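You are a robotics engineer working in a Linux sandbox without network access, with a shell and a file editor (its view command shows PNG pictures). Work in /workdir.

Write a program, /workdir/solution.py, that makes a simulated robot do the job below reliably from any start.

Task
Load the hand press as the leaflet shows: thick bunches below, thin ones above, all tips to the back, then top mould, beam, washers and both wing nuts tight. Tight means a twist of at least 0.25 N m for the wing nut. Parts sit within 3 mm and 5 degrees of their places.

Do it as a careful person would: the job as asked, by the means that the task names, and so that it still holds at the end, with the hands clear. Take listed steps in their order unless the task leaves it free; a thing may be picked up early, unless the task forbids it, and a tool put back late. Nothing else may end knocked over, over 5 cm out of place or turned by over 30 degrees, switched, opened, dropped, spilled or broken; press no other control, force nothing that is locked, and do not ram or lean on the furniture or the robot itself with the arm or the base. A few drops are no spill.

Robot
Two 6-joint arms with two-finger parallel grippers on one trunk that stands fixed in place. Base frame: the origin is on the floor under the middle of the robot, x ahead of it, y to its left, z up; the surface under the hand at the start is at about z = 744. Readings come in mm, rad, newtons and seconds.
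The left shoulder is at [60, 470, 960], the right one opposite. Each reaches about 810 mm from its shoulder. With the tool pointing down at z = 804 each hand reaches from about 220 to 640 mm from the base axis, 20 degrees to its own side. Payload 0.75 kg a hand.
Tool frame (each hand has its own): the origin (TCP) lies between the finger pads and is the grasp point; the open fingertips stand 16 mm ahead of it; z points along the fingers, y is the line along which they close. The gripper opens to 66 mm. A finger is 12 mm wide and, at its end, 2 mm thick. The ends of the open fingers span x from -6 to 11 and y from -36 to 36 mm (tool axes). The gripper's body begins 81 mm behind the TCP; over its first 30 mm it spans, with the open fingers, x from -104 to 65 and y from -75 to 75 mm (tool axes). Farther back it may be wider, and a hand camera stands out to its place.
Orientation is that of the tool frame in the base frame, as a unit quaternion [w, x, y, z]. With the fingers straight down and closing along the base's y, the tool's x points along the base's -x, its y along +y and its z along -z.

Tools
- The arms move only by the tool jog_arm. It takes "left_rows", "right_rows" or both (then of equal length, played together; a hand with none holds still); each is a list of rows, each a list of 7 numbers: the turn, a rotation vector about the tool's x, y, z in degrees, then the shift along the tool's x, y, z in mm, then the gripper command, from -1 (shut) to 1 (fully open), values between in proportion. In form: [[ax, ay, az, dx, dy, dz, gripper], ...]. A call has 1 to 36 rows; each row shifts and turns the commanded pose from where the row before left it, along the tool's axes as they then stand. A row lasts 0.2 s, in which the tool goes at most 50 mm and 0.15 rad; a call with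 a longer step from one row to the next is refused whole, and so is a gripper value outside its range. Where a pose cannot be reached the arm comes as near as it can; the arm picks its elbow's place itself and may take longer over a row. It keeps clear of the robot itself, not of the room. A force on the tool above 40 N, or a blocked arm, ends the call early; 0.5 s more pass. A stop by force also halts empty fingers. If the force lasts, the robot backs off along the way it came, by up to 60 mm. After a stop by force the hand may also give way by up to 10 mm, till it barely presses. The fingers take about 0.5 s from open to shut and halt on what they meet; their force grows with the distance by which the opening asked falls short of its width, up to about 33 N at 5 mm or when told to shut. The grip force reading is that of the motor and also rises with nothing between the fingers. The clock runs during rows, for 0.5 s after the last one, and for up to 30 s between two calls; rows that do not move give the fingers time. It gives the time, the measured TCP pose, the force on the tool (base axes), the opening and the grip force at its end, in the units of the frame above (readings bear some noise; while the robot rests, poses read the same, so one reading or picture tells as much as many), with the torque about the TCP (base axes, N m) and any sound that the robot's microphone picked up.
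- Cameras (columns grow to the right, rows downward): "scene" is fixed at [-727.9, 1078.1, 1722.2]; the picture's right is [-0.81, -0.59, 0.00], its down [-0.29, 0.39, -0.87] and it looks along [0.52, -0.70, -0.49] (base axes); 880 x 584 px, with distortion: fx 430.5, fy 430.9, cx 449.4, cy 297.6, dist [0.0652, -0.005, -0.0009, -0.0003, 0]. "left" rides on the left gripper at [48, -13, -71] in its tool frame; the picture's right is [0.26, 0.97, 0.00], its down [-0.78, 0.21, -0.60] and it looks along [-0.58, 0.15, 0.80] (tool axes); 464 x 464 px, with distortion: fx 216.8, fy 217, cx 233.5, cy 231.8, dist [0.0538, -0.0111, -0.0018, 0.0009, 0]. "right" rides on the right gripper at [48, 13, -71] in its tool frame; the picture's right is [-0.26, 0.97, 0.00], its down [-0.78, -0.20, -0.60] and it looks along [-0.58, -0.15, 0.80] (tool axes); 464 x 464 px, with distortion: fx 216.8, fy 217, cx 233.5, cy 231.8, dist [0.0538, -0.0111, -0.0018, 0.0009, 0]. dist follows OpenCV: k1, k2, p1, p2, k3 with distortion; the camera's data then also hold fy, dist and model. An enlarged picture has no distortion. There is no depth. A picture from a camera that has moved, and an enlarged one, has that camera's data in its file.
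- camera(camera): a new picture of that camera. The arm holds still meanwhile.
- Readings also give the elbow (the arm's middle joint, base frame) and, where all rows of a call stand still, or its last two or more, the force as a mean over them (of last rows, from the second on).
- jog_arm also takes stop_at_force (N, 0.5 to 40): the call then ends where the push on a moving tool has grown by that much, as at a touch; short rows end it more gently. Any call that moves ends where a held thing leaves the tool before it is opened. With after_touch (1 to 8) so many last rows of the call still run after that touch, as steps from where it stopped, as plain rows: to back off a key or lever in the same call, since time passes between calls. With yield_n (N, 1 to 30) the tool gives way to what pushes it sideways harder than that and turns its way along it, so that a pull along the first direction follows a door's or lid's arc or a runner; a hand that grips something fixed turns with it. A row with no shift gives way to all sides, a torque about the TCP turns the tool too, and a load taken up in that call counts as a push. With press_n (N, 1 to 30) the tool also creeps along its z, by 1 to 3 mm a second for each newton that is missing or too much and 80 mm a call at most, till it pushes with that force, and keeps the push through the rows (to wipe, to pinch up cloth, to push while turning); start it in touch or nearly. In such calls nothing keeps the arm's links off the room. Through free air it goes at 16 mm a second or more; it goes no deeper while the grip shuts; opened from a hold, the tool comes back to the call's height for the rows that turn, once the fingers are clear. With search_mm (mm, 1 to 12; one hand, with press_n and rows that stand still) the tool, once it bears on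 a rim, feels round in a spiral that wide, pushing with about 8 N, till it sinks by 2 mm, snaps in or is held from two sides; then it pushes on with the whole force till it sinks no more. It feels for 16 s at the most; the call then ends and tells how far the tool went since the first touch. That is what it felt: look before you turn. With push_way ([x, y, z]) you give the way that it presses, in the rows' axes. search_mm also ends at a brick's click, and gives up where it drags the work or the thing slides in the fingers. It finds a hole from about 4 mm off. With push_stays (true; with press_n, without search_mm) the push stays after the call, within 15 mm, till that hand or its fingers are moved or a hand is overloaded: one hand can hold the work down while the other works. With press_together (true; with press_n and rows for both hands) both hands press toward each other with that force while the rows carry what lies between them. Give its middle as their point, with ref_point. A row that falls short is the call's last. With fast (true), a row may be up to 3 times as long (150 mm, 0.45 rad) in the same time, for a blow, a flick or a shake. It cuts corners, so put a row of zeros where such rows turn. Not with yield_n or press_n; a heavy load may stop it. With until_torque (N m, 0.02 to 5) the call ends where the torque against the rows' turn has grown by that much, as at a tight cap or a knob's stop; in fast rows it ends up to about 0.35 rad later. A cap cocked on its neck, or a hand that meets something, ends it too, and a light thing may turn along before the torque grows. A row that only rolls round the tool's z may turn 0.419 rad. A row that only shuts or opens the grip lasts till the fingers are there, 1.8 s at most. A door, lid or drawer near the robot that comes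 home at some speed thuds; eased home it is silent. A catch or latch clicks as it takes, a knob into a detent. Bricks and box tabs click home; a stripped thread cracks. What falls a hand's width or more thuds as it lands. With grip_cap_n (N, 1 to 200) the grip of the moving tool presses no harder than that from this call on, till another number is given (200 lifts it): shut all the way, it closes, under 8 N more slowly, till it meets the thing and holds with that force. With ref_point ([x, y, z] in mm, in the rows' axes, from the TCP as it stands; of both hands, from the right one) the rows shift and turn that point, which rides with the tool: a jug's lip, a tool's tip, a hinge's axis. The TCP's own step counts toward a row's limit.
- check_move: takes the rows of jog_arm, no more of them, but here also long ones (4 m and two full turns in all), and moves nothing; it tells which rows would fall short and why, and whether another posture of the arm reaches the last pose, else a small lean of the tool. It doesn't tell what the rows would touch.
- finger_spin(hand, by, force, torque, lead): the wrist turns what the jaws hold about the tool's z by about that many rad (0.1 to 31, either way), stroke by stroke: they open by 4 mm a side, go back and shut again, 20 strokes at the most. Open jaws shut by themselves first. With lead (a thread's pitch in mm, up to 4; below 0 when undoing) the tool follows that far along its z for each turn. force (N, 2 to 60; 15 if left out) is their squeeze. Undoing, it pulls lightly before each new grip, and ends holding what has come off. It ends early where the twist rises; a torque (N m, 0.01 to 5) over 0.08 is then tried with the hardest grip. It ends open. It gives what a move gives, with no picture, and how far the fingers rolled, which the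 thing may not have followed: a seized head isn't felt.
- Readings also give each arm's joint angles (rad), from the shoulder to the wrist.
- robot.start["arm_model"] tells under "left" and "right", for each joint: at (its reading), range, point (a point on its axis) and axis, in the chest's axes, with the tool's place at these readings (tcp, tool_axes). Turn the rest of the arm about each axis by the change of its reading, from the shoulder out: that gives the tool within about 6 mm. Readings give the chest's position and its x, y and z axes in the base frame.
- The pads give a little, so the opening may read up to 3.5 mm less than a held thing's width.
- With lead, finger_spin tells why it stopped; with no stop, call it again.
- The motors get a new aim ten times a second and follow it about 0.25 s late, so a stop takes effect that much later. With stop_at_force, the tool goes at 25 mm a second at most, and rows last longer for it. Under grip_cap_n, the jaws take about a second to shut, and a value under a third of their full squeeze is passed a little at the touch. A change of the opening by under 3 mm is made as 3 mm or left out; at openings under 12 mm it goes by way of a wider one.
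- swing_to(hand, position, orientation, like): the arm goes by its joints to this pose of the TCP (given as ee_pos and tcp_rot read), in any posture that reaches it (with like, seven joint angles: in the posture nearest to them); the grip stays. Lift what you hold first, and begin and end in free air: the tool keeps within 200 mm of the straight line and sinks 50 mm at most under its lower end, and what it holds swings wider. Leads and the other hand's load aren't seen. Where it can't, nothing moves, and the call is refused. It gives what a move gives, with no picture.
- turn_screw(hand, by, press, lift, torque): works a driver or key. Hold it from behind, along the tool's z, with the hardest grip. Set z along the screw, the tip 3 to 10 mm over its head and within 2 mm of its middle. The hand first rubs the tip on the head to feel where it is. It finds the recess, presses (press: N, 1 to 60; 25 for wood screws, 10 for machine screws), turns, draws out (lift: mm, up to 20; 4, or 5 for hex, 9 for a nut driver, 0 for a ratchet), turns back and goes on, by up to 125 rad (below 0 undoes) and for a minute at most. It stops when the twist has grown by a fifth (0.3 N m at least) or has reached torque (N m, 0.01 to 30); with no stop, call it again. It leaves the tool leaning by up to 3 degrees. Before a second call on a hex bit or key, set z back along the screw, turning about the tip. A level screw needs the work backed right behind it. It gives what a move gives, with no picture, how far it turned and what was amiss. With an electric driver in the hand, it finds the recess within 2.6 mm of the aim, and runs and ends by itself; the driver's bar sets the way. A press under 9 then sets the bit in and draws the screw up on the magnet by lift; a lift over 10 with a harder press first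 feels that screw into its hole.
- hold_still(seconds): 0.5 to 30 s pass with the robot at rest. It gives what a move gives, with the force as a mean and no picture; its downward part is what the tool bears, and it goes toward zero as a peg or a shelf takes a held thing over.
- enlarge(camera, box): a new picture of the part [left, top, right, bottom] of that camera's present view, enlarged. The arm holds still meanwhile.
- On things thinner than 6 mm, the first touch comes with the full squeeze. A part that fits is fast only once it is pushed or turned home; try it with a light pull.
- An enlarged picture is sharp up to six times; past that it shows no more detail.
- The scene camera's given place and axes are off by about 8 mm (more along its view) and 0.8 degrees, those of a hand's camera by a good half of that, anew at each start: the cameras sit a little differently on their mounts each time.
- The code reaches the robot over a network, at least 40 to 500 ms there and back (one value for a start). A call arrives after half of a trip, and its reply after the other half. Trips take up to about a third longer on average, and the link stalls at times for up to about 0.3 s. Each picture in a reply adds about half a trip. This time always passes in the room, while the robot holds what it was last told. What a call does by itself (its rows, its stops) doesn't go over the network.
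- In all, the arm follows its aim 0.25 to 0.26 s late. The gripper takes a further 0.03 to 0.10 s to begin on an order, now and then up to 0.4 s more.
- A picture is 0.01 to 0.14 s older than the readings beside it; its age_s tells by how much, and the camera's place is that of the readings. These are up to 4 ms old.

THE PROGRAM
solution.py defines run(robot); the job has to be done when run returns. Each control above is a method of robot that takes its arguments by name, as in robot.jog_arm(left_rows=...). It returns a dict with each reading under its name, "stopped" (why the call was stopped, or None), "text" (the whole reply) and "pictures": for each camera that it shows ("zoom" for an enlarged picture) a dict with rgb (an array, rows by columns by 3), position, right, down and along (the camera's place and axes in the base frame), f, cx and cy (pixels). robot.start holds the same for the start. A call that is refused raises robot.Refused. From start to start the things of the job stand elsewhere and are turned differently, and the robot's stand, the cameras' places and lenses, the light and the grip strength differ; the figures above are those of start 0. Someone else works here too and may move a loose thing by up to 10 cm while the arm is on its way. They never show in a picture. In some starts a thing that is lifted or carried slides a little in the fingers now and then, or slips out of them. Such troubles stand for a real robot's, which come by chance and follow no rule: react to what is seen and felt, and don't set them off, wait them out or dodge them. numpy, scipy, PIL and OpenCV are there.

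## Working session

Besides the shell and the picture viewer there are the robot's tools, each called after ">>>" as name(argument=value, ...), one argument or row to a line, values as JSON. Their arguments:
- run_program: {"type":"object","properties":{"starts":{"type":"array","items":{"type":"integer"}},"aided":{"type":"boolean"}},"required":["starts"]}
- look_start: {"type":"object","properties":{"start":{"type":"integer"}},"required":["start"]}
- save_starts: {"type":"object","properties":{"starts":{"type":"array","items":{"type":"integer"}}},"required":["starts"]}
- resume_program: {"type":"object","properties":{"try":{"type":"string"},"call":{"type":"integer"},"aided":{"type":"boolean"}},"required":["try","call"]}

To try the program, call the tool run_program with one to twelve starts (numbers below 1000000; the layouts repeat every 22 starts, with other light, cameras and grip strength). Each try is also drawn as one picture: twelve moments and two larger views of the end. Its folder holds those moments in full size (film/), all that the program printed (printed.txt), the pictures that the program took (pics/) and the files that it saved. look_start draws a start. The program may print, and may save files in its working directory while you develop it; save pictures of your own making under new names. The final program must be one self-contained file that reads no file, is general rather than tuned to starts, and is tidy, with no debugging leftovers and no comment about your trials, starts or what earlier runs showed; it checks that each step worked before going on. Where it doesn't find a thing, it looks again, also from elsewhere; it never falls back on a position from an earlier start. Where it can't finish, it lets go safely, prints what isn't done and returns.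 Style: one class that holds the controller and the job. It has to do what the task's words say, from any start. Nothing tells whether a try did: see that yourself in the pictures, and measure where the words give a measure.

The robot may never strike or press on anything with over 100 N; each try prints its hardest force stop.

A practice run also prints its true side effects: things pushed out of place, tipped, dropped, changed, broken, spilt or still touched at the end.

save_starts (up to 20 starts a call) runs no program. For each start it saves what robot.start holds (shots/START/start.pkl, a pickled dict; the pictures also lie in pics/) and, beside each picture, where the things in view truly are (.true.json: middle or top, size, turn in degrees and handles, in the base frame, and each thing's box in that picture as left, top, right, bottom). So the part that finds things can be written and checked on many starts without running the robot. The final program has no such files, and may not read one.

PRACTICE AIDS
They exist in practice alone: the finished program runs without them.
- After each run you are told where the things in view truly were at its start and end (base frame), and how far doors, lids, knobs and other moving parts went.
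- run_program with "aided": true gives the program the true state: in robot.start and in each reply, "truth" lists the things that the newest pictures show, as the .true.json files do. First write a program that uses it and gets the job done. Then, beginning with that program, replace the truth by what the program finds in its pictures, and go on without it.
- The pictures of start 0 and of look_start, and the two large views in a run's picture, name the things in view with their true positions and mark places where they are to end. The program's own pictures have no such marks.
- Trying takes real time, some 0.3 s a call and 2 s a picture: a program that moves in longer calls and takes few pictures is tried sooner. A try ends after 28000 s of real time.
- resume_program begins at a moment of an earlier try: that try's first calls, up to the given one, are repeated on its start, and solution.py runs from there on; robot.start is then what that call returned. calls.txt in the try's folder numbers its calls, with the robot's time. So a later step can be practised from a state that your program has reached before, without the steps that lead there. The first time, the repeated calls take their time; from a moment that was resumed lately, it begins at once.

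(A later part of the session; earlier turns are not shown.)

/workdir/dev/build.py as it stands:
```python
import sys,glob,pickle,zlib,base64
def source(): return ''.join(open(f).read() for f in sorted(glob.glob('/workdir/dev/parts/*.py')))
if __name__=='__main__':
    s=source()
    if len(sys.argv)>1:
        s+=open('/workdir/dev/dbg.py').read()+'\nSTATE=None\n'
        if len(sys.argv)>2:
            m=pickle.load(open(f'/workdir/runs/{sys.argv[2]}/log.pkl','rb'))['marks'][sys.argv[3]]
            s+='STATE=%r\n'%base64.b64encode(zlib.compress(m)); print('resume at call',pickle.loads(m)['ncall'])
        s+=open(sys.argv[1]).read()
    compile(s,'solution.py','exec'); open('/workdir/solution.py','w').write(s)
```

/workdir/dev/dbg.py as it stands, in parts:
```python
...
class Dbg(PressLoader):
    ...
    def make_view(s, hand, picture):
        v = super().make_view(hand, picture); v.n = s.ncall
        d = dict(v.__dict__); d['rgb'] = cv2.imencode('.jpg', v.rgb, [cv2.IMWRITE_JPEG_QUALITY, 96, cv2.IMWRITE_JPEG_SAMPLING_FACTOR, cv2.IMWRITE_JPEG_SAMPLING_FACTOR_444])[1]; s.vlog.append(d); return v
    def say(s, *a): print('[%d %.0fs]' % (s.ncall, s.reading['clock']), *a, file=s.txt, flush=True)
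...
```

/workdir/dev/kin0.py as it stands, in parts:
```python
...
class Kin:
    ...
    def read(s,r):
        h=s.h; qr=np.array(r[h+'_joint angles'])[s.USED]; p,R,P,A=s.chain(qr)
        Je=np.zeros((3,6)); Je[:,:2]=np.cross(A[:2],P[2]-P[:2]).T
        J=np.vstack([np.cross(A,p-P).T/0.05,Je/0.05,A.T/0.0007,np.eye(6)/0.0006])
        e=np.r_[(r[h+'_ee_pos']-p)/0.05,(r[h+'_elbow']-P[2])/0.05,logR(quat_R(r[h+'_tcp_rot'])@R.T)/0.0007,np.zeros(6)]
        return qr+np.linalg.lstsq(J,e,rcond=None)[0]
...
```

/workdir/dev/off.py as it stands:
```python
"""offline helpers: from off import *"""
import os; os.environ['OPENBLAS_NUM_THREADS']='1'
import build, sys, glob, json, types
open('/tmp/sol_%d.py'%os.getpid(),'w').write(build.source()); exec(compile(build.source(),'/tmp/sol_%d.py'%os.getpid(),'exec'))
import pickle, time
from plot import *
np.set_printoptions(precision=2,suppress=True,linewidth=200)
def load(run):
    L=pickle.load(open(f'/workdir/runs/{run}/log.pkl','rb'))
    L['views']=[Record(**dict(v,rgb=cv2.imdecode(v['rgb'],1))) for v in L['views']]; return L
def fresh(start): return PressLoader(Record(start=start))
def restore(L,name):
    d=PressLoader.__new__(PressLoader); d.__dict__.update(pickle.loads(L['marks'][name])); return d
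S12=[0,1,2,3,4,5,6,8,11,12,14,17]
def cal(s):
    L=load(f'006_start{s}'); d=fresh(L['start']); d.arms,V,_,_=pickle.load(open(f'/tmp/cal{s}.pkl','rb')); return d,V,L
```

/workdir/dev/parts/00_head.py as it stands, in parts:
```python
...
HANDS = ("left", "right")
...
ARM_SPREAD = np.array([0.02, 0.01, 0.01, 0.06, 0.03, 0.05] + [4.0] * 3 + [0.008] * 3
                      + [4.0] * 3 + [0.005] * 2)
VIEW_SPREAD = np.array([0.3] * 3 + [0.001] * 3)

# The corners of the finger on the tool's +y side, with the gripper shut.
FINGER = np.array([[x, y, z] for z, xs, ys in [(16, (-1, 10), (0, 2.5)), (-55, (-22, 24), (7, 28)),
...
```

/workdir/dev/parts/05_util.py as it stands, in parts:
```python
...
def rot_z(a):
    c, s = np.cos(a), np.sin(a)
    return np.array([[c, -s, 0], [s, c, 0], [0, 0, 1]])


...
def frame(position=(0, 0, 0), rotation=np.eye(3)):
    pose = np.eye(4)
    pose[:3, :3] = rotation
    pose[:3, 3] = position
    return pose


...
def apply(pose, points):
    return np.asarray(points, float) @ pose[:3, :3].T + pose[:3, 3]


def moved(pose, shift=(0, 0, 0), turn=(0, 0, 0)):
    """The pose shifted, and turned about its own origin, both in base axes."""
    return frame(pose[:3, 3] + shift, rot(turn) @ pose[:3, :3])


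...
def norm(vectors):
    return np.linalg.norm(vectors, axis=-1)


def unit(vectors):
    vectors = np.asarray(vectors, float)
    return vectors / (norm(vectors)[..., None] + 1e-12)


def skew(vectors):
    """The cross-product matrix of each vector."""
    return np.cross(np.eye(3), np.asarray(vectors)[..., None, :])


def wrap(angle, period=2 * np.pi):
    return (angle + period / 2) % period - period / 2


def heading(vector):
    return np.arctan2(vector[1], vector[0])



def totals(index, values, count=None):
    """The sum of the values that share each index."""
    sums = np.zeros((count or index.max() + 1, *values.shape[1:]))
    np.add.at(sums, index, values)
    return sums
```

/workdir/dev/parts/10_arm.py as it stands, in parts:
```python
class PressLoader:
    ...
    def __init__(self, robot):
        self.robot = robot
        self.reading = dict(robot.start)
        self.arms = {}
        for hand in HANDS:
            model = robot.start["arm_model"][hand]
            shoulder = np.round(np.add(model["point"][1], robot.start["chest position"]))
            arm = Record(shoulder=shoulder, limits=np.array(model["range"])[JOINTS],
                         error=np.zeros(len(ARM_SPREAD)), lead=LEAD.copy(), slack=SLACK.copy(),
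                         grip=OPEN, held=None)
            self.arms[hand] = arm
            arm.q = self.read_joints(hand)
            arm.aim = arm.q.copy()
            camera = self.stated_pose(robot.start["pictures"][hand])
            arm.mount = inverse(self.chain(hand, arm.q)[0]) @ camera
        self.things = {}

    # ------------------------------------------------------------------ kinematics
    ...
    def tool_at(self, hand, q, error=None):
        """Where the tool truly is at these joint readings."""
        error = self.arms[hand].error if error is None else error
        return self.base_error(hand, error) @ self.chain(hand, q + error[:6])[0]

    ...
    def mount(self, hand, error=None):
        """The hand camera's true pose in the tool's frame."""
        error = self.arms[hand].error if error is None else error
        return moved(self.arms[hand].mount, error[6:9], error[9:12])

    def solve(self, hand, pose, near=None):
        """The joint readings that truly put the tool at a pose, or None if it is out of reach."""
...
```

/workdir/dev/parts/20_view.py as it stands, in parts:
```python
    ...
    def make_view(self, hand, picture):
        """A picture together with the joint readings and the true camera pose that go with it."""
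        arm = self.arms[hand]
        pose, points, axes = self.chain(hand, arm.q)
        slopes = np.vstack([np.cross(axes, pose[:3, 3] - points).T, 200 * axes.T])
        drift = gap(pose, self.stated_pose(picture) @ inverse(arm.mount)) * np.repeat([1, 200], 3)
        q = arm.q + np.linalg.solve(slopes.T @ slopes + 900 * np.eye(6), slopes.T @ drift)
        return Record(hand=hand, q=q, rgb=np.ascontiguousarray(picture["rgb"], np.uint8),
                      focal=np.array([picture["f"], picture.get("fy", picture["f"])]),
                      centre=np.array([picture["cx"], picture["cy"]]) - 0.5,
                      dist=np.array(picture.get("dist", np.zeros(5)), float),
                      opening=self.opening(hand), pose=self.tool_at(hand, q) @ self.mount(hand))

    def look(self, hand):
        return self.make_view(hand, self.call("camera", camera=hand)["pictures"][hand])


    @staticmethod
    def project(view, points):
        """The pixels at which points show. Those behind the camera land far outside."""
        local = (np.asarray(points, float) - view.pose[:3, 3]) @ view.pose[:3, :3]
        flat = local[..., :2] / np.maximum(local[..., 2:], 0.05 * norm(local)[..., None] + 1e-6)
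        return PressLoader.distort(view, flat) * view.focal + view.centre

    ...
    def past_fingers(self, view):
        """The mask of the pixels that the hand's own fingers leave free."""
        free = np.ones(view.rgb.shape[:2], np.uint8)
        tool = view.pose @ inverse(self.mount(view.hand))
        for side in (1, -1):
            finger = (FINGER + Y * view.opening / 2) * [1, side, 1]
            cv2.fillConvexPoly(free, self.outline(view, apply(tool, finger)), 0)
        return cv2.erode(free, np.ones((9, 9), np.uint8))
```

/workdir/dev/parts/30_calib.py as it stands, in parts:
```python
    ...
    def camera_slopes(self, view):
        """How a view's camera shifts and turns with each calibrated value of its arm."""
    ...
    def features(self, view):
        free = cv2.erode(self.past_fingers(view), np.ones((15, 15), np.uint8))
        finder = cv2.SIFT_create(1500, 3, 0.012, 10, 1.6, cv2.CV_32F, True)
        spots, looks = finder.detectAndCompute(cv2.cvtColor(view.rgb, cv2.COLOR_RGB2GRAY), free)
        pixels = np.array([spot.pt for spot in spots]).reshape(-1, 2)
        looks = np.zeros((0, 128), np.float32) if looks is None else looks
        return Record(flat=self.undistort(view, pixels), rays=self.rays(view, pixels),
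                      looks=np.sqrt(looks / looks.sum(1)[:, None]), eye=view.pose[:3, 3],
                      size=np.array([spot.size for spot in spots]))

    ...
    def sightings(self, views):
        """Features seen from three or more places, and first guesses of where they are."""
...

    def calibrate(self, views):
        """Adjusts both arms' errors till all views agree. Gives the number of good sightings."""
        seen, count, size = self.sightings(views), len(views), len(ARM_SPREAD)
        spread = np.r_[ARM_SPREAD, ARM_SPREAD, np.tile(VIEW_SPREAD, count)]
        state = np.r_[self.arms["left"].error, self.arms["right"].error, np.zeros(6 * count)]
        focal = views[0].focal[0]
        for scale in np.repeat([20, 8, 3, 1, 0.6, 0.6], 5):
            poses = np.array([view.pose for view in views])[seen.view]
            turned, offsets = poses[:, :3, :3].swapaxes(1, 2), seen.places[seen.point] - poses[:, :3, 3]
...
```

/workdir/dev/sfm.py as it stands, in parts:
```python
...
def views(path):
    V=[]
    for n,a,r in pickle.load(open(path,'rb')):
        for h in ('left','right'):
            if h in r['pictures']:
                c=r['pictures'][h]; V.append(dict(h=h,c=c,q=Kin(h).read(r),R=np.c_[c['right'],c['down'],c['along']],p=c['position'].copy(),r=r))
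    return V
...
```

View /tmp/m.png

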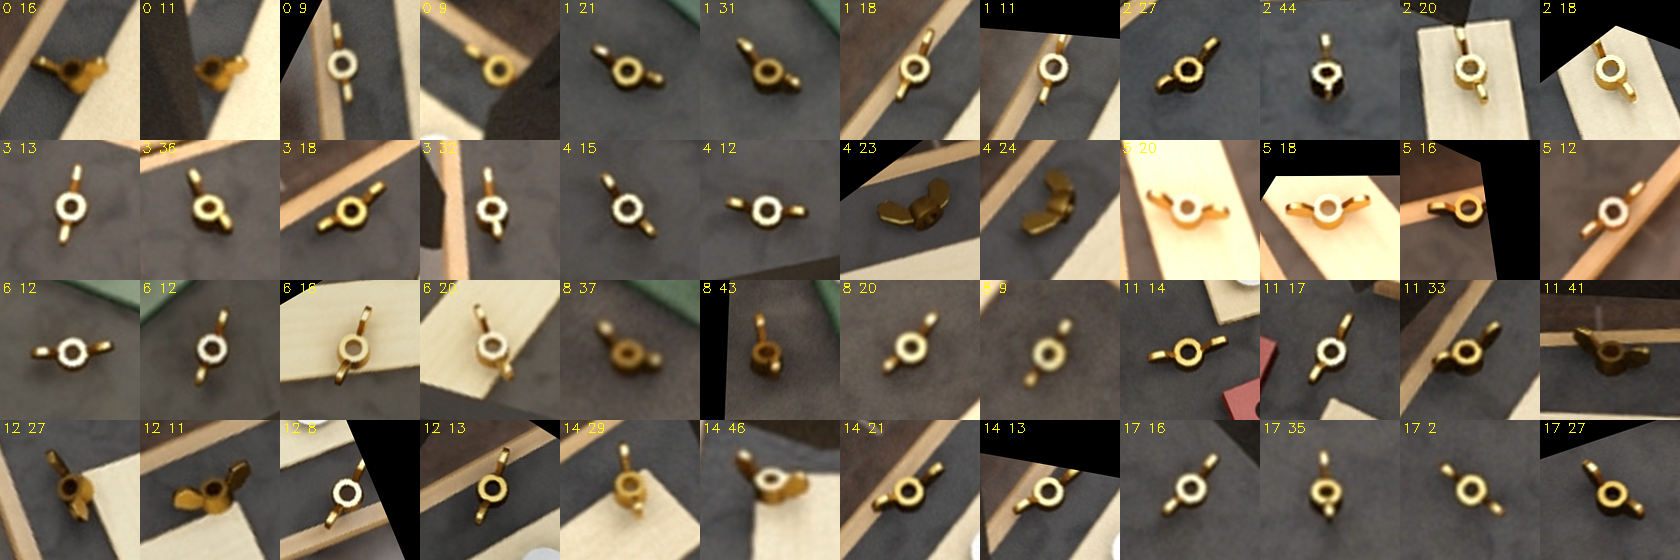

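```bash
cd /workdir/dev; cat > parts/07_shapes.py <<'E'

# A thing's edges are samples, each a row of: point, tangent, the wall that hangs from the edge,
# and a radius (for the outline of a round body, whose point lies on its axis).

def polygon(corners, height, wall, spacing=10.0):
    """The edges of a level face. Counter-clockwise for a solid, clockwise for a hollow."""
    corners, rows = np.array(corners, float), []
    for a, b in zip(corners, np.roll(corners, -1, 0)):
        count = max(1, int(norm(b - a) / spacing))
        rows += [[*(a + (b - a) * (k + 1) / (count + 1)), height, *unit(b - a), 0, 0, 0, -wall, 0]
                 for k in range(count)]
    return np.array(rows)


def rectangle(x, half_x, half_y, height, wall):
    return polygon([[x - half_x, -half_y], [x + half_x, -half_y], [x + half_x, half_y],
                    [x - half_x, half_y]], height, wall)


def circle(x, radius, height, wall, count=12):
    """The rim of a level disc or, with a negative radius, of a hole."""
    return np.array([[x + abs(radius) * np.cos(a), radius * np.sin(a), height, -np.sin(a),
                      np.sign(radius) * np.cos(a), 0, 0, 0, -wall, 0]
                     for a in np.arange(count) * 2 * np.pi / count])


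def flanks(x, heights, radii):
    """Both outlines of an upright round body."""
    radii = np.broadcast_to(radii, len(heights))
    return np.array([[x, 0, z, 0, 0, side, 0, 0, 0, r] for z, r in zip(heights, radii)
                     for side in (1, -1)])


def eared_board(ear, height):
    half = np.array([[-111, -75], [111, -75], [111, -20], [ear, -20], [ear, 20], [111, 20]])
    return polygon([*half, *-half], height, height)


def holes(height):
    return np.vstack([circle(x, -5.9, height, height) for x in ROD_X])


def grooves(half, height):
    return np.vstack([polygon([[x - half, -66], [x - half, 40], [x - 0.78 * half, 54], [x - 3, 66],
                               [x + 3, 66], [x + 0.78 * half, 54], [x + half, 40], [x + half, -66]],
                              height, 12) for x in GROOVE_X])


def box(x, half_x, half_y, bottom, top, radius=0.0):
    """A solid: its middle, its half sizes and the radius by which its edges are rounded."""
    return [x, 0, (bottom + top) / 2, half_x, half_y, (top - bottom) / 2, radius]


MAT, PALE, ORANGE = (75, 72, 72), (230, 218, 180), (220, 175, 125)
BROWN, RED, GREEN, WHITE = (130, 88, 68), (175, 60, 58), (58, 90, 72), (215, 212, 208)
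SHAPES = {
    "press": Record(
        edges=np.vstack([rectangle(0, 111, 75, 36, 24), rectangle(0, 162, 85, 12, 12),
                         grooves(10.75, 36), *(flanks(x, np.arange(40, 126, 5), 5) for x in ROD_X)]),
        solids=[box(0, 162, 85, 0, 12), box(0, 111, 75, 0, 36),
                *(box(x, 5, 5, 0, ROD_TOP, 4) for x in ROD_X)], colours=[GREEN, PALE]),
    "middle mould": Record(
        edges=np.vstack([eared_board(172, 26), holes(26), grooves(8.5, 26)]),
        solids=[box(0, 111, 75, 0, 26), box(0, 172, 20, 0, 26)], colours=[ORANGE] * 2),
    "top mould": Record(
        edges=np.vstack([eared_board(150, 18), holes(18),
                         *(rectangle(x, 13, 68, 34, 16) for x in RIB_X)]),
        solids=[box(0, 111, 75, 0, 18), box(0, 150, 20, 0, 18),
                *(box(x, 13, 68, 0, 34) for x in RIB_X)], colours=[PALE] * 2 + [BROWN] * 3),
    "beam": Record(edges=np.vstack([rectangle(0, 150, 19, 20, 20), holes(20)]),
                   solids=[box(0, 150, 19, 0, 20)], colours=[RED]),
}

E
cat >> parts/00_head.py <<'E'
# The press and its parts, in their own axes: x from rod to rod, y to the back, z up from the foot.
ROD_X = (-131.0, 131.0)
ROD_TOP = 130.0
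RIB_X = (-85.0, 0.0, 85.0)
GROOVE_X = 35.0 * (np.arange(6) - 2.5)

E
cat > parts/40_fit.py <<'E'

    # ------------------------------------------------------------------ fitting edges

    def shown_edges(self, view, edges, pose):
        """The edge samples that a view can show: their places, pixels and outward normals."""
        points = apply(pose, edges[:, :3])
        along, walls = edges[:, 3:6] @ pose[:3, :3].T, edges[:, 6:9] @ pose[:3, :3].T
        to_eye = view.pose[:3, 3] - points
        points = points + edges[:, 9:] * unit(np.cross(along, to_eye))
        pixels = self.project(view, points)
        normals = unit(self.project(view, points + 0.1 * along) - pixels)[:, ::-1] * [-1, 1]
        face = np.sum(to_eye * walls, 1) <= 0
        wall = np.sum(to_eye * np.cross(walls, along), 1) > 0
        width = np.abs(np.sum((self.project(view, points + walls) - pixels) * normals, 1))
        shown = (face | wall) & ~(face & wall & (width < 3.5 * view.blur))
        shown &= sample(view.free, pixels[None], cv2.INTER_NEAREST)[0] > 0
        return points[shown], pixels[shown], normals[shown]

    @staticmethod
    def nearest_edges(view, pixels, normals, reach):
        """How far along each normal the picture has an edge, and whether it has one."""
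        steps = np.arange(-reach - 2 * view.blur, reach + 2.1 * view.blur, 0.5 * view.blur)
        line = pixels[:, None] + steps[:, None] * normals[:, None]
        aside = 2 * view.blur * normals[:, None, ::-1] * [-1, 1]
        profile = sum(sample(view.smooth, line + k * aside, cv2.INTER_CUBIC) for k in (-1, 0, 1)) / 3
        rise, steps = norm(profile[:, 3:] - profile[:, :-3]), (steps[3:] + steps[:-3]) / 2
        peaks = (rise[:, 1:-1] >= rise[:, :-2]) & (rise[:, 1:-1] >= rise[:, 2:]) & (rise[:, 1:-1] > 9)
        best = 1 + np.argmax(peaks * np.sqrt(rise[:, 1:-1]) * np.exp(-(steps[1:-1] / reach) ** 2 / 2), 1)
        before, top, after = (rise[np.arange(len(best)), best + k] for k in (-1, 0, 1))
        fine = 0.25 * view.blur * (before - after) / np.minimum(before - 2 * top + after, -1e-3)
        return np.where(peaks.any(1), steps[best] + fine, 0), peaks.any(1)

    def fit(self, edges, pose, views, spread=LOOSE, reaches=(8, 5, 3, 2, 1, 1)):
        """Moves a pose till a thing's edges lie on those in the views.

        `spread` says how far the pose may be off. The result holds the pose, the share of the
        shown edges that were met, their number, and the covariance of the pose.
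        """
        spread = np.r_[spread, np.tile(VIEW_SPREAD, len(views))]
        state, middle = np.zeros(len(spread)), pose[:3, 3]
        for reach in reaches:
            stiff, pull, met, shown = np.diag(spread ** -2.0), -state / spread ** 2, 0, 0
            for k, view in enumerate(views):
                slots, eye = np.r_[0:6, 6 * k + 6:6 * k + 12], view.pose[:3, 3]
                link = np.hstack([np.eye(6)] * 2)
                link[:3, 9:] = skew(eye - middle)
                seen = moved(pose, *(link @ state[slots]).reshape(2, 3))
                points, pixels, normals = self.shown_edges(view, edges, seen)
                if len(points) < 6:
                    continue
                scale = view.focal[0] / np.median((points - eye) @ view.pose[:3, 2])
                span = max(2 * view.blur, reach * scale)
                miss, found = self.nearest_edges(view, pixels, normals, span)
                shifts = self.project(view, points[:, None] + 0.1 * np.eye(3)) - pixels[:, None]
                slopes = 10 * np.sum(shifts * normals[:, None], 2)
                slopes = np.hstack([slopes, np.cross(points - seen[:3, 3], slopes)]) @ link
                weight = found / (1 + (miss / (0.4 * span)) ** 2) / (0.5 + 0.2 * scale) ** 2
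                stiff[np.ix_(slots, slots)] += slopes.T * weight @ slopes
                pull[slots] += slopes.T * weight @ miss
                met, shown = met + np.sum(found & (np.abs(miss) < 0.5 * span)), shown + len(points)
            state += np.linalg.solve(stiff, pull)
        return Record(pose=moved(pose, state[:3], state[3:6]), share=met / max(shown, 1), met=met,
                      doubt=np.linalg.inv(stiff)[:6, :6])

    # ------------------------------------------------------------------ finding things

    def top_view(self, views, height, step, xs=(120, 900), ys=(-760, 800)):
        """The places of a level grid, and its colours in the views that are nearest to it."""
        places = np.stack(np.broadcast_arrays(np.arange(*xs, step), np.arange(*ys, step)[:, None],
                                              height), -1)
        colours, weights = 1e-6 * np.array(MAT), 1e-6
        for view in views:
            pixels = self.project(view, places)
            weight = (sample(view.free, pixels, cv2.INTER_NEAREST)
                      * (300 / norm(places - view.pose[:3, 3])) ** 10)[..., None]
            colours, weights = colours + weight * sample(view.smooth, pixels), weights + weight
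        return places, (colours / weights).astype(np.float32)

    @staticmethod
    def likely_poses(shape, places, colours, foot, count=3):
        """The poses at which a flat thing's colours best match a top view."""
        step = places[0, 1, 0] - places[0, 0, 0]
        reach = int(max(solid[3] for solid in shape.solids) / step) + 8
        grid = np.stack(np.meshgrid(*[step * np.arange(-reach, reach + 1)] * 2), -1)
        grey = colours.mean(2, keepdims=True)
        padded = cv2.copyMakeBorder(colours - 0.6 * grey, *[reach] * 4, cv2.BORDER_REPLICATE)
        padded += np.random.default_rng(0).normal(0, 4, padded.shape).astype(np.float32)
        found = []
        for yaw in np.radians(np.arange(-180, 0, 4)):
            local = grid @ rot_z(yaw)[:2, :2]
            model, mask = np.zeros((*grid.shape[:2], 3), np.float32), np.zeros(grid.shape[:2], bool)
            model[:] = MAT
            for solid, colour in zip(np.array(shape.solids), shape.colours):
                outside = (np.abs(local - solid[:2]) - solid[3:5]).max(2)
                model += np.clip(0.5 - outside / step, 0, 1)[..., None] * (colour - model)
                mask |= outside < 16
            model -= 0.6 * model.mean(2, keepdims=True)
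            scores = cv2.matchTemplate(padded, model, cv2.TM_CCOEFF_NORMED, mask=mask.astype(np.uint8))
            _, score, _, (column, row) = cv2.minMaxLoc(scores)
            found.append((score, frame([*places[row, column, :2], foot], rot_z(yaw))))
        return [pose for _, pose in sorted(found, key=lambda f: -f[0])[:count]]
E
cat >> parts/05_util.py <<'E'

def sample(image, pixels, mode=cv2.INTER_LINEAR):
    return cv2.remap(image, np.asarray(pixels, np.float32), None, mode)

E
python3 - <<'E'
import re
p='parts/20_view.py'; s=open(p).read()
s=s.replace('''        return Record(hand=hand, q=q, rgb=np''','''        view = Record(hand=hand, q=q, rgb=np''').replace('''pose=self.tool_at(hand, q) @ self.mount(hand))
''','''pose=self.tool_at(hand, q) @ self.mount(hand))
        return self.prepare(view)

    def prepare(self, view):
        view.blur = max(1.0, np.sqrt(view.focal[0] / 400))
        view.smooth = cv2.GaussianBlur(view.rgb.astype(np.float32), (0, 0), 0.8 * view.blur)
        view.free = self.past_fingers(view)
        return view
''').replace("return cv2.erode(free, np.ones((9, 9), np.uint8))","return cv2.erode(free, np.ones((9, 9), np.uint8), iterations=round(view.blur ** 2),\n                         borderValue=0)")
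open(p,'w').write(s)
p='parts/30_calib.py'; s=open(p).read(); s=s.replace("self.past_fingers(view)","view.free"); open(p,'w').write(s)
p='parts/00_head.py'; s=open(p).read(); s=s.replace("# The corners of the finger","LOOSE = np.array([20, 20, 10, 0.01, 0.01, 0.2])\n# The corners of the finger"); open(p,'w').write(s)
p='dbg.py'; s=open(p).read(); s=s.replace("d = dict(v.__dict__);","d = {a: b for a, b in v.__dict__.items() if a not in ('smooth', 'free')};"); open(p,'w').write(s)
p='off.py'; s=open(p).read(); s=s.replace("'rb')); return d,V,L","'rb')); return d,[d.prepare(v) for v in V],L")
s+='''
def overlay(d,v,items,scale=1.0):
    im=cv2.resize(v.rgb[...,::-1],None,fx=scale,fy=scale,interpolation=cv2.INTER_CUBIC if scale>1 else cv2.INTER_AREA)
    for edges,pose in items:
        _,U,N=d.shown_edges(v,edges,pose)
        for u in U: cv2.circle(im,tuple(np.round(((u+.5)*scale-.5)*8).astype(int)),6,(255,255,0),-1,cv2.LINE_AA,3)
    return im
def show(T): return np.r_[T[:3,3],np.degrees(heading(T[:3,0])),T[:2,2]*1000]
'''
open(p,'w').write(s)
E
cat > c5.py <<'E'
from off import *
R={}
for s in S12:
    d,V,L=cal(s); t=time.time(); P,C=d.top_view(V,762,5.0); z=740; R[s]={}
    for n in ('middle mould','press','top mould','beam'):
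        F=[d.fit(SHAPES[n].edges,p,V) for p in d.likely_poses(SHAPES[n],P,C,z,1)]; f=F[0]; R[s][n]=f.pose
        tr=[t for l in L['log'] for t in l['r'].get('truth',[]) if t['name']==n]
        if n=='middle mould': z=f.pose[2,3]
        print(s,n[:5],show(f.pose).round(1),'%.2f'%f.share,f.met,(np.r_[f.pose[:2,3]-tr[0]['centre'][:2],f.pose[2,3]-tr[0]['foot_top_z'][0]].round(1) if tr else ''))
    print(time.time()-t)
pickle.dump(R,open('/tmp/flat.pkl','wb'))
E
python3 c5.py
```

```text
0 middl [436.3 114.7 745.3 -84.8  -6.2   1. ] 0.95 1786 [0.3 4.7 1.3]
0 press [614.3 132.9 744.9 -84.1  -6.7   1.3] 0.62 2357 
0 top m [634.9 546.2 744.2 -25.2  -5.5  -6.1] 0.90 832 [-4.1  7.2  0.2]
0 beam [421.9 528.2 744.  -83.8 -18.6  -3.3] 0.97 363 
5.440553665161133
1 middl [373.4  60.2 734.5 -91.2   5.9  22. ] 0.58 1136 [-0.6 -0.8  3.5]
1 press [575.5  45.2 729.7 -93.6  -4.    0. ] 0.72 2673 
1 top m [643.3 461.  728.6 -84.    6.    3.7] 0.84 1063 [-0.7 -4.  -2.4]
1 beam [461.9 430.2 728.3 -91.3  -1.1  -6.4] 0.98 557 
5.503530740737915
2 middl [ 386.    80.5  735.2 -100.4   15.5   10.9] 0.58 1111 [-4.   2.5  5.2]
2 press [586.1 105.7 729.1 -91.5  -3.8  -1.5] 0.75 2701 
2 top m [ 692.7  464.5  728.1 -179.7    1.8    5.2] 0.81 1061 [-6.3  3.5 -1.9]
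2 beam [463.  451.1 727.9 -82.8   6.8   0.5] 1.00 507 
5.402458667755127
3 middl [ 384.8   55.6  747.2 -102.4    0.1    0.2] 0.90 1809 [-3.2 -4.4  1.2]
3 press [ 571.2   -2.5  747.6 -104.    -9.2   -4.7] 0.65 2462 
3 top m [631.6 353.4 747.5 -98.1  -3.7  -0.2] 0.95 1306 [ 0.6 -6.6  1.5]
3 beam [ 510.7  425.   747.2 -106.2   -2.5    1.1] 1.00 472 
5.547245740890503
4 middl [341.6  56.4 736.4 -83.5   0.7   0.4] 0.96 2181 [-3.4 -0.6  0.4]
4 press [540.8  80.  735.7 -84.2  -4.4   0. ] 0.82 2753 
4 top m [539.1 509.2 736.3 -84.3  -3.1  -4.5] 0.93 934 [-2.9 -0.8  1.3]
4 beam [379.3 484.5 735.7 -87.2  -0.7  -2.7] 0.98 409 
5.468475103378296
5 middl [414.6 103.6 736.  -98.8  -1.8  -0.2] 0.77 1489 [3.6 1.6 3. ]
5 press [592.3 106.9 733.2 -99.1  -9.3  -1.3] 0.81 2903 
5 top m [746.7 516.6 732.9 -26.2  -1.   -7. ] 0.90 942 [ 2.7 -1.4 -0.1]
5 beam [500.  504.3 732.9 -96.5  -9.4   1.4] 0.99 458 
5.380890369415283
6 middl [309.2  61.7 733.8 -59.    5.    6.2] 0.80 1809 [-2.8  1.7  0.8]
6 press [515.8 110.6 731.5 -82.3  -0.1   0.6] 0.80 2704 
6 top m [521.4 543.5 731.  -98.2   1.5   1.4] 0.91 952 [-1.6  0.5 -2. ]
6 beam [353.3 481.4 731.2 -79.8   3.2   0.2] 0.98 438 
5.506834506988525
8 middl [451.4  -9.9 737.5 -97.8  -5.4  -0. ] 0.93 1932 [-0.6  0.1  0.5]
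8 press [630.8 -42.5 736.7 -95.2  -6.2  -0.9] 0.81 3303 
8 top m [738.  398.  737.1 -96.7  -7.7  -3.7] 0.91 1373 [-0.  -0.   0.1]
8 beam [ 529.1  346.6  736.8 -102.1  -20.1    2.6] 0.98 595 
5.5372703075408936
11 middl [337.8  43.9 745.9 -79.6   4.1   3.7] 0.91 1434 [-5.2 -0.1 -3.1]
11 press [540.5  74.3 745.3 -83.6   1.    0.2] 0.82 2925 
11 top m [508.6 432.  744.9 -89.8   2.    1.2] 0.95 1221 [-6.4  1.  -4.1]
11 beam [362.  433.2 745.  -83.5  -0.7   1. ] 1.00 492 
5.548381567001343
12 middl [ 451.8  104.5  734.5 -102.9    5.6   -2. ] 0.80 1590 [-0.2  2.5 -0.5]
12 press [637.6  60.3 730.9 -98.6  -4.3  -3.4] 0.77 3143 
12 top m [ 713.1  441.8  730.5 -108.3    3.9   -2.5] 0.94 1141 [ 0.1  0.8 -3.5]
12 beam [ 568.5  465.9  731.2 -103.3    2.9   -2.2] 1.00 533 
5.629113435745239
14 middl [342.5 223.2 746.1 -98.6  -5.6  -3.2] 0.90 1576 [ 6.5 -1.8  2.1]
14 press [564.6 178.1 741.9 -96.2  -9.   -0.3] 0.52 1743 
14 top m [ 603.4  546.2  748.6 -107.2  -10.7    2.2] 0.95 991 [ 6.4 -0.8  4.6]
14 beam [455.  565.  746.9 -92.9  -6.7   1.4] 1.00 396 
5.527621030807495
17 middl [411.  130.  733.9 -86.8   3.7   0.2] 0.79 1482 [-8.   9.   1.9]
17 press [602.8 107.9 730.7 -92.4 -24.3   1.8] 0.65 2512 
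17 top m [733.1 548.9 729.8 -98.3  -2.4   8. ] 0.78 663 [-14.9   9.9  -1.2]
17 beam [574.4 507.3 728.  -96.4  -7.2   1. ] 0.98 460 
5.554100751876831
```

```bash
cd /workdir/dev; python3 - <<'E'
p='parts/40_fit.py'; s=open(p).read()
a=s.index("    @staticmethod\n    def nearest_edges"); b=s.index("    # ------------------------------------------------------------------ finding things")
s=s[:a]+'''    def probe(self, view, edges, pose, reach):
        """The picture's contrast across each shown edge, and how the edge moves with the pose."""
        points, pixels, normals = self.shown_edges(view, edges, pose)
        if len(points) < 6:
            return None
        scale = view.focal[0] / np.median((points - view.pose[:3, 3]) @ view.pose[:3, 2])
        span = max(2 * view.blur, reach * scale)
        steps = np.arange(-span - 2 * view.blur, span + 2.1 * view.blur, 0.5 * view.blur)
        line = pixels[:, None] + steps[:, None] * normals[:, None]
        aside = 2 * view.blur * normals[:, None, ::-1] * [-1, 1]
        profile = sum(sample(view.smooth, line + k * aside, cv2.INTER_CUBIC) for k in (-1, 0, 1)) / 3
        rise = norm(profile[:, 3:] - profile[:, :-3]) * sample(view.free, line[:, 1:-2])
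        shifts = self.project(view, points[:, None] + 0.1 * np.eye(3)) - pixels[:, None]
        slopes = 10 * np.sum(shifts * normals[:, None], 2)
        return Record(rise=rise, steps=(steps[3:] + steps[:-3]) / 2, span=span, scale=scale,
                      slopes=np.hstack([slopes, np.cross(points - pose[:3, 3], slopes)]))

    @staticmethod
    def nearest_edges(probe):
        """How far from each sample the picture has an edge, and whether it has one."""
        rise, steps, inner = probe.rise, probe.steps, probe.rise[:, 1:-1]
        peaks = (inner >= rise[:, :-2]) & (inner >= rise[:, 2:]) & (inner > 9)
        best = 1 + np.argmax(peaks * np.sqrt(inner) * np.exp(-(steps[1:-1] / probe.span) ** 2 / 2), 1)
        before, top, after = (rise[np.arange(len(best)), best + k] for k in (-1, 0, 1))
        fine = (steps[1] - steps[0]) / 2 * (before - after) / np.minimum(before - 2 * top + after, -1e-3)
        return np.where(peaks.any(1), steps[best] + fine, 0), peaks.any(1)

    def search(self, edges, pose, views, spread, reach=20):
        """The pose near a rough one at which most of a thing's edges meet contrast."""
        probes = [probe for view in views if (probe := self.probe(view, edges, pose, reach))]
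        if not probes:
            return pose
        steps, dice = np.linspace(-reach, reach, 81), np.random.default_rng(0)
        rise = np.array([np.interp(steps * p.scale, p.steps, row) for p in probes for row in p.rise])
        chosen = dice.permutation(len(rise))[:900]
        slopes = np.vstack([p.slopes / p.scale for p in probes])[chosen] * 40 / reach
        merit = 1 / (1 + (25 / (rise[chosen] + 1e-3)) ** 2)
        best = np.zeros((1, 6))
        for share in (1, 0.5, 0.25, 0.12, 0.06):
            tries = dice.normal(best[dice.integers(len(best), size=1500)], share * np.array(spread))
            soft = cv2.GaussianBlur(merit, (0, 1), 3 * share) - 0.5 * cv2.GaussianBlur(merit, (0, 1), 10)
            columns = np.clip(tries @ slopes.T + 40.5, 0, 80).astype(int)
            best = tries[np.argsort(-soft[np.arange(len(soft)), columns].sum(1))[:25]]
        return moved(pose, best[0, :3], best[0, 3:])

    def fit(self, edges, pose, views, spread, reaches=(3, 2, 1, 1)):
        """Moves a pose till a thing's edges lie on those in the views.

        `spread` says how far the pose may be off. The result holds the pose, the share of the
        shown edges that were met, their number, and the covariance of the pose.
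        """
        spread = np.r_[spread, np.tile(VIEW_SPREAD, len(views))]
        state = np.zeros(len(spread))
        for reach in reaches:
            stiff, pull, met, shown = np.diag(spread ** -2.0), -state / spread ** 2, 0, 0
            for k, view in enumerate(views):
                slots, link = np.r_[0:6, 6 * k + 6:6 * k + 12], np.hstack([np.eye(6)] * 2)
                link[:3, 9:] = skew(view.pose[:3, 3] - pose[:3, 3])
                probe = self.probe(view, edges, moved(pose, *(link @ state[slots]).reshape(2, 3)), reach)
                if probe:
                    (miss, found), slopes = self.nearest_edges(probe), probe.slopes @ link
                    weight = found / (1 + (2.5 * miss / probe.span) ** 2) / (0.5 + 0.2 * probe.scale) ** 2
                    stiff[np.ix_(slots, slots)] += slopes.T * weight @ slopes
                    pull[slots] += slopes.T * weight @ miss
                    met, shown = met + np.sum(found & (np.abs(miss) < probe.span / 2)), shown + len(miss)
            state += np.linalg.solve(stiff, pull)
        return Record(pose=moved(pose, state[:3], state[3:6]), share=met / max(shown, 1), met=met,
                      doubt=np.linalg.inv(stiff)[:6, :6])

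'''+s[b:]
open(p,'w').write(s)
p='parts/00_head.py'; s=open(p).read(); s=s.replace("LOOSE = np.array([20, 20, 10, 0.01, 0.01, 0.2])","ROUGH = (6, 6, 8, 0.005, 0.005, 0.03)"); open(p,'w').write(s)
E
sed -i 's/d.fit(SHAPES\[n\].edges,p,V)/d.fit(SHAPES[n].edges,d.search(SHAPES[n].edges,p,V,[6,6,8,0,0,0.03]),V,ROUGH)/; s/    print(time.time()-t)//' c5.py; time python3 c5.py
```

```text
0 middl [436.3 114.7 745.3 -84.8  -5.7   0.9] 0.95 1787 [0.3 4.7 1.3]
0 press [607.3 133.  745.1 -85.6  -3.1  -1.1] 0.82 3101 
0 top m [635.  546.3 744.  -25.2  -5.2  -6.2] 0.89 831 [-4.   7.3  0. ]
0 beam [421.7 528.1 744.  -83.8  -8.2  -1.9] 0.96 366 
1 middl [372.4  58.9 729.5 -91.3   5.4   0.7] 0.98 1931 [-1.6 -2.1 -1.5]
1 press [576.   46.7 727.8 -93.9   3.7   0.5] 0.84 3123 
1 top m [644.6 460.8 727.1 -83.9   1.6  -0.8] 0.93 1192 [ 0.6 -4.2 -3.9]
1 beam [461.9 430.3 728.  -91.4  -1.2  -0.7] 1.00 567 
2 middl [ 386.    80.1  729.4 -100.4    3.3   -1.3] 0.98 1907 [-4.   2.1 -0.6]
2 press [585.7 105.5 728.6 -91.5   0.9  -1.4] 0.84 3051 
2 top m [ 692.9  464.4  727.8 -179.7    4.3   -6.9] 0.92 1190 [-6.1  3.4 -2.2]
2 beam [463.1 451.1 727.9 -82.8   3.3   0.6] 1.00 507 
3 middl [ 385.    56.   747.7 -102.4   -0.5   -1.8] 0.98 1958 [-3.  -4.   1.7]
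3 press [ 567.1   -2.3  747.6 -103.    -2.5   -1.7] 0.82 3074 
3 top m [631.5 353.4 747.5 -98.1  -3.2   0.1] 0.95 1305 [ 0.5 -6.6  1.5]
3 beam [ 510.7  425.   747.2 -106.2   -1.2    0.6] 1.00 472 
4 middl [341.8  56.2 736.2 -83.5  -0.5   0.9] 0.98 2228 [-3.2 -0.8  0.2]
4 press [540.2  79.9 735.9 -84.2  -2.1  -0. ] 0.83 2770 
4 top m [539.1 509.2 736.3 -84.3  -2.8  -4.1] 0.93 934 [-2.9 -0.8  1.3]
4 beam [379.3 484.4 735.7 -87.2  -0.3  -1.5] 0.99 406 
5 middl [414.1 101.1 733.4 -98.9  -0.4  -0.3] 0.98 1901 [ 3.1 -0.9  0.4]
5 press [591.3 106.9 732.9 -99.   -1.5  -1.5] 0.85 3056 
5 top m [746.7 516.5 732.9 -26.2  -1.3  -6.3] 0.90 944 [ 2.7 -1.5 -0.1]
5 beam [500.  504.3 732.8 -96.5  -4.7   0.9] 1.00 459 
6 middl [310.   61.5 732.6 -59.    6.    2.7] 0.90 2065 [-2.   1.5 -0.4]
6 press [515.8 110.6 731.5 -82.3  -0.1   0.8] 0.80 2697 
6 top m [521.6 544.  731.  -98.3   1.3   1.4] 0.93 971 [-1.4  1.  -2. ]
6 beam [353.3 481.4 731.2 -79.8   1.3  -0.1] 0.98 436 
8 middl [451.4  -9.9 737.5 -97.8  -5.1  -0.1] 0.93 1938 [-0.6  0.1  0.5]
8 press [630.1 -42.5 736.7 -95.1  -3.6  -0.2] 0.82 3377 
8 top m [738.  397.9 737.  -96.7  -7.4  -3. ] 0.92 1380 [ 0.  -0.1 -0. ]
8 beam [ 528.9  346.7  736.9 -102.1  -10.2    0.6] 0.98 591 
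11 middl [337.9  44.4 746.3 -79.6   4.1   1.4] 0.98 1546 [-5.1  0.4 -2.7]
11 press [540.1  74.2 745.3 -83.7   2.9   0.5] 0.84 2981 
11 top m [508.6 432.  744.9 -89.8   1.8   1.4] 0.95 1225 [-6.4  1.  -4.1]
11 beam [361.9 433.2 745.  -83.5  -0.3   0.9] 1.00 494 
12 middl [ 451.4  102.2  732.1 -102.9    4.3   -1.5] 0.99 1953 [-0.6  0.2 -2.9]
12 press [636.5  60.3 730.8 -98.5   5.8  -3.5] 0.84 3442 
12 top m [ 713.3  441.7  730.5 -108.3    3.2   -2. ] 0.95 1167 [ 0.3  0.7 -3.5]
12 beam [ 568.6  465.9  731.2 -103.3    1.4   -1.7] 0.99 532 
14 middl [343.  223.7 746.9 -98.5  -8.4  -0.8] 0.98 1720 [ 7.  -1.3  2.9]
14 press [556.7 184.1 748.5 -96.2 -13.   -0.8] 0.83 2761 
14 top m [ 603.4  546.2  748.6 -107.2  -10.1    2.1] 0.95 990 [ 6.4 -0.8  4.6]
14 beam [454.9 565.  747.  -92.9  -2.6   1.1] 1.00 403 
17 middl [411.5 126.8 730.5 -86.7   0.3   1.2] 0.98 1846 [-7.5  5.8 -1.5]
17 press [600.7 107.7 730.  -92.5  -0.2   0.7] 0.85 3298 
17 top m [735.  549.3 727.9 -98.3  -2.1   1.5] 0.94 817 [-13.   10.3  -3.1]
17 beam [574.4 507.4 727.9 -96.4  -3.5   2.7] 0.99 466 
real	1m2.956s
user	1m3.265s
sys	0m0.762s
```

```bash
cd /workdir/dev; python3 - <<'E'
p='parts/30_calib.py'; s=open(p).read()
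a=s.index("    def calibrate(")
s=s[:a]+'''    @staticmethod
    def feature_terms(seen, views, scale):
        """The normal equations that the sightings give for the poses of all cameras."""
        poses, focal = np.array([view.pose for view in views])[seen.view], views[0].focal[0]
        turned, offsets = poses[:, :3, :3].swapaxes(1, 2), seen.places[seen.point] - poses[:, :3, 3]
        local = (turned @ offsets[..., None])[..., 0]
        depth = np.maximum(local[:, 2:], 30)
        flat = local[:, :2] / depth
        seen.miss = focal * (seen.flat - flat)
        weight = 10 * seen.weight * (local[:, 2] > 30) / (1 + (norm(seen.miss) / scale) ** 2) ** 2
        by_point = focal / depth[..., None] * (turned[:, :2] - flat[..., None] * turned[:, 2:])
        terms = np.concatenate([by_point, -by_point, by_point @ skew(offsets), seen.miss[..., None]], 2)
        terms = weight[:, None, None] * terms.swapaxes(1, 2) @ terms
        of_point, of_view = totals(seen.point, terms), totals(seen.view, terms, len(views))
        mixed = np.zeros((len(views), len(of_point), 6, 3))
        np.add.at(mixed, (seen.view, seen.point), terms[:, 3:9, :3])
        ease = np.linalg.inv(of_point[:, :3, :3] + 1e-4 * np.eye(3))
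        seen.drag, mixed = (m.swapaxes(1, 2).reshape(6 * len(views), -1) for m in (mixed @ ease, mixed))
        seen.places += (ease @ of_point[:, :3, 9:])[..., 0]
        return (block_diag(*of_view[:, 3:9, 3:9]) - seen.drag @ mixed.T,
                of_view[:, 3:9, 9].ravel() - seen.drag @ of_point[:, :3, 9].ravel())

    def calibrate(self, views, seen, scales, things=()):
        """Adjusts both arms' errors till all views agree and the given things lie on one level."""
        size, count = len(ARM_SPREAD), 6 * len(views)
        spread = np.r_[ARM_SPREAD, ARM_SPREAD, np.tile(VIEW_SPREAD, len(views)),
                       np.full(3 * len(things) + 1, 100)]
        for scale in scales:
            state = np.concatenate([*(self.arms[hand].error for hand in HANDS),
                                    *(view.play for view in views), np.zeros(3 * len(things) + 1)])
            cameras = np.eye(count, len(state), 2 * size)
            cameras[:, :2 * size] = np.vstack([
                np.kron(np.eye(2)[HANDS.index(view.hand)], self.camera_slopes(view)) for view in views])
            stiff, pull = self.feature_terms(seen, views, scale)
            stiff = cameras.T @ stiff @ cameras + np.diag(spread ** -2)
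            pull = cameras.T @ pull - state / spread ** 2
            slides = np.zeros((len(things), 6, len(state)))
            for k, (thing, slide) in enumerate(zip(things, slides)):
                slide[[2, 0, 1, 5], [-1, -3 * k - 2, -3 * k - 3, -3 * k - 4]] = 1
                for view, camera in zip(views, np.split(cameras, len(views))):
                    terms = self.edge_terms(view, thing.shape.edges, thing.pose, 1)
                    link = slide - lever(thing.pose[:3, 3] - view.pose[:3, 3]) @ camera
                    stiff, pull = stiff + link.T @ terms.stiff @ link, pull + link.T @ terms.pull
            step = np.linalg.solve(stiff, pull)
            seen.places -= (cameras @ step @ seen.drag).reshape(-1, 3)
            state += step
            self.table += step[-1]
            self.arms["left"].error, self.arms["right"].error = state[:size], state[size:2 * size]
            for thing, slide in zip(things, slides):
                thing.pose = moved(thing.pose, *np.split(slide @ step, 2))
            for view, view.play in zip(views, state[2 * size:][:count].reshape(-1, 6)):
                view.pose = moved(self.tool_at(view.hand, view.q) @ self.mount(view.hand),
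                                  *np.split(view.play, 2))
        self.cov = np.linalg.inv(stiff)  #DBG
'''
open(p,'w').write(s)
p='parts/40_fit.py'; s=open(p).read()
a=s.index("    def fit("); b=s.index("    # ------------------------------------------------------------------ finding things")
s=s[:a]+'''    def edge_terms(self, view, edges, pose, reach):
        """The normal equations that one view gives for a thing's pose, and how many edges it met."""
        probe = self.probe(view, edges, pose, reach)
        if not probe:
            return Record(stiff=np.zeros((6, 6)), pull=np.zeros(6), met=0, shown=0)
        miss, found = self.nearest_edges(probe)
        weight = found / (1 + (2.5 * miss / probe.span) ** 2) / (0.5 + 0.2 * probe.scale) ** 2
        return Record(stiff=probe.slopes.T * weight @ probe.slopes, pull=probe.slopes.T * weight @ miss,
                      met=np.sum(found & (np.abs(miss) < probe.span / 2)), shown=len(miss))

    def fit(self, edges, pose, views, spread, reaches=(3, 2, 1, 1)):
        """Moves a pose till a thing's edges lie on those in the views.

        `spread` says how far the pose may be off. The result holds the pose, the share of the
        shown edges that were met, their number, and the covariance of the pose.
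        """
        spread = np.r_[spread, np.tile(VIEW_SPREAD, len(views))]
        state = np.zeros(len(spread))
        for reach in reaches:
            stiff, pull, met, shown = np.diag(spread ** -2.0), -state / spread ** 2, 0, 0
            for k, view in enumerate(views):
                link = np.eye(6, len(state))
                link[:, 6 * k + 6:6 * k + 12] = lever(pose[:3, 3] - view.pose[:3, 3])
                terms = self.edge_terms(view, edges, moved(pose, *np.split(link @ state, 2)), reach)
                stiff, pull = stiff + link.T @ terms.stiff @ link, pull + link.T @ terms.pull
                met, shown = met + terms.met, shown + terms.shown
            state += np.linalg.solve(stiff, pull)
        return Record(pose=moved(pose, state[:3], state[3:6]), share=met / max(shown, 1), met=met,
                      doubt=np.linalg.inv(stiff)[:6, :6])

'''+s[b:]
open(p,'w').write(s)
p='parts/05_util.py'; s=open(p).read(); s=s.replace("def wrap(",'''def lever(arm):
    """Carries a small shift and turn about one point over to a point that lies `arm` from it."""
    return np.block([[np.eye(3), -skew(arm)], [np.zeros((3, 3)), np.eye(3)]])


def wrap('''); open(p,'w').write(s)
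p='parts/20_view.py'; s=open(p).read(); s=s.replace("        view.free = self.past_fingers(view)\n","        view.free, view.play = self.past_fingers(view), np.zeros(6)\n"); open(p,'w').write(s)
p='parts/10_arm.py'; s=open(p).read(); s=s.replace("        self.things = {}\n","        self.table = USUAL_TABLE\n        self.things = []\n"); open(p,'w').write(s)
p='parts/00_head.py'; s=open(p).read(); s=s.replace("ROD_X =","USUAL_TABLE = 740.0\nROD_X ="); open(p,'w').write(s)
E
cat > c1.py <<'E'
from off import *
from multiprocessing import Pool
cv2.setNumThreads(1)
def one(s):
    L=load(f'006_start{s}'); d=fresh(L['start']); V=[d.prepare(v) for v in L['views']]; t=time.time()
    seen=d.sightings(V); d.calibrate(V,seen,np.repeat([20,8,3,1,0.6],5))
    for v in V: v.free=d.past_fingers(v)
    P,C=d.top_view(V,762,5.0)
    for n in ('middle mould','press','top mould','beam'):
        sh=SHAPES[n]; p=d.likely_poses(sh,P,C,d.table,1)[0]; f=d.fit(sh.edges,d.search(sh.edges,p,V,ROUGH),V,ROUGH)
        if n=='middle mould': d.table=f.pose[2,3]
        d.things.append(Record(kind=n,shape=sh,pose=frame([*f.pose[:2,3],d.table],rot_z(heading(f.pose[:3,0])))))
    pl=np.array([[*t.pose[:2,3],1] for t in d.things])
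    d.calibrate(V,seen,[0.6]*6,d.things)
    o=[]
    for th in d.things:
        f=d.fit(th.shape.edges,th.pose,V,ROUGH); o+=[f.pose[2,3]-d.table,*(f.pose[:2,2]*1000),f.share*10]
    print(s,'%.1f'%d.table,np.array(o).round(1),np.std([v.play/VIEW_SPREAD for v in V]).round(2),'%.0f'%(time.time()-t))
    if s==0: print(np.sqrt(np.diag(d.cov))[:17]*np.where(ARM_SPREAD<1,1000,1))
    for v in V: del v.smooth
    pickle.dump((d.arms,V,d.things,d.table),open(f'/tmp/cal{s}.pkl','wb'))
with Pool(2) as p: p.map(one,S12)
E
sed -i 's/d.arms,V,_,_=/d.arms,V,d.things,d.table=/' off.py; python3 c1.py
```

```text
2 732.0 [-0.  -1.4 -0.2  9.8 -0.  -2.3 -1.2  8.4 -0.4  0.2 -7.1  9.2 -0.6  2.4 -0.4 10. ] 0.38 8
3 748.1 [ 0.1 -1.4 -0.7  9.8 -0.1 -2.4 -1.1  8.2 -0.2 -2.1  0.4  9.5 -0.2 -1.1  0.6 10. ] 0.41 8
4 736.8 [ 0.1 -1.5  0.   9.8 -0.1 -2.  -0.6  8.3  0.1 -2.1 -3.   9.3 -0.4 -0.1 -0.8  9.8] 0.36 8
5 734.1 [ 0.2 -2.2  0.2  9.8 -0.2 -2.5 -0.7  8.5 -0.3 -1.6 -5.2  9.  -0.3 -3.5  1.3 10. ] 0.37 8
11 749.0 [ 0.  -0.7 -0.4  9.8 -0.1 -0.9 -1.4  8.4  0.  -1.5 -0.7  9.6 -0.4 -1.1  0.1 10. ] 0.39 8
12 735.7 [ 0.1 -2.2  0.4  9.9 -0.  -0.4 -1.3  8.4 -0.2 -2.   0.4  9.5 -0.3  0.5 -0.7 10. ] 0.43 8
0 745.9 [ 0.2 -4.   0.2  9.5 -0.1 -1.7 -1.8  8.3 -0.6 -2.6 -5.6  8.9 -0.1 -5.6  0.4  9.5] 0.5 8
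[4.51 1.65 1.27 0.56 0.67 7.84 0.2  0.38 0.38 0.46 0.45 7.82 3.23 2.57 2.5  0.73 1.14]
1 732.9 [ 0.1 -1.9 -0.1  9.8 -0.2 -2.6 -0.7  8.4 -0.2 -3.7 -0.5  9.3 -0.3 -1.9 -1.1 10. ] 0.44 8
6 734.8 [ 0.   1.   0.9  9.  -0.2 -2.7 -1.6  8.   0.  -1.2  0.1  9.3 -0.3  0.5 -0.6  9.8] 0.49 8
8 739.2 [ 0.4 -4.  -0.3  9.3 -0.4 -2.4 -0.5  8.3 -0.2 -5.4 -1.5  9.  -0.1 -7.8  1.1  9.6] 0.5 9
14 744.3 [ 0.1 -0.4 -0.4  9.8 -0.3 -3.9 -1.4  8.3 -0.2 -1.1  0.9  9.4 -0.1 -0.6 -0.2 10. ] 0.36 8
17 732.6 [ 0.1 -2.  -0.3  9.8 -0.1 -2.  -1.3  8.5 -0.2 -2.5 -0.1  9.3 -0.2 -2.9  0.5  9.9] 0.69 8
```

```bash
cd /workdir/dev; cat > c6.py <<'E'
from off import *
acc={}
for s in S12[:8]:
    d,V,L=cal(s)
    for th in d.things:
        E=th.shape.edges; W=apply(th.pose,E[:,:3])
        for v in V:
            p=d.probe(v,E,th.pose,3)
            if not p or p.scale<0.55: continue
            pts,U,N=d.shown_edges(v,E,th.pose); miss,found=d.nearest_edges(p)
            idx=norm(pts[:,None]-W).argmin(1); out=np.cross(E[idx,3:6],Z)@th.pose[:3,:3].T; rod=E[idx,9]>0; out[rod]=unit(pts-W[idx])[rod]
            k=(p.slopes[:,:3]*out).sum(1)
            for i,m in zip(idx[found],(miss/k)[found]): acc.setdefault(th.kind,{}).setdefault(i,[]).append(m)
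ims=[]
for n,A in acc.items():
    im=np.full((420,760,3),255,np.uint8); E=SHAPES[n].edges
    for i,m in A.items():
        if len(m)<8: continue
        if E[i,9]>0: p=np.array([E[i,0]+10,E[i,2]-80]); o=np.array([1,0])
        else: p=E[i,:2]; o=np.cross(E[i,3:6],Z)[:2]
        T=lambda p:(int(380+2*p[0]),int(210-2*p[1])); cv2.circle(im,T(p),1,(0,0,0),-1); cv2.line(im,T(p),T(p+10*np.median(m)*o),(0,0,255))
    cv2.line(im,(5,5),(25,5),(255,0,0)); ims.append(im)
grid(ims,2)
E
python3 c6.py
```

```text
(no output)
```

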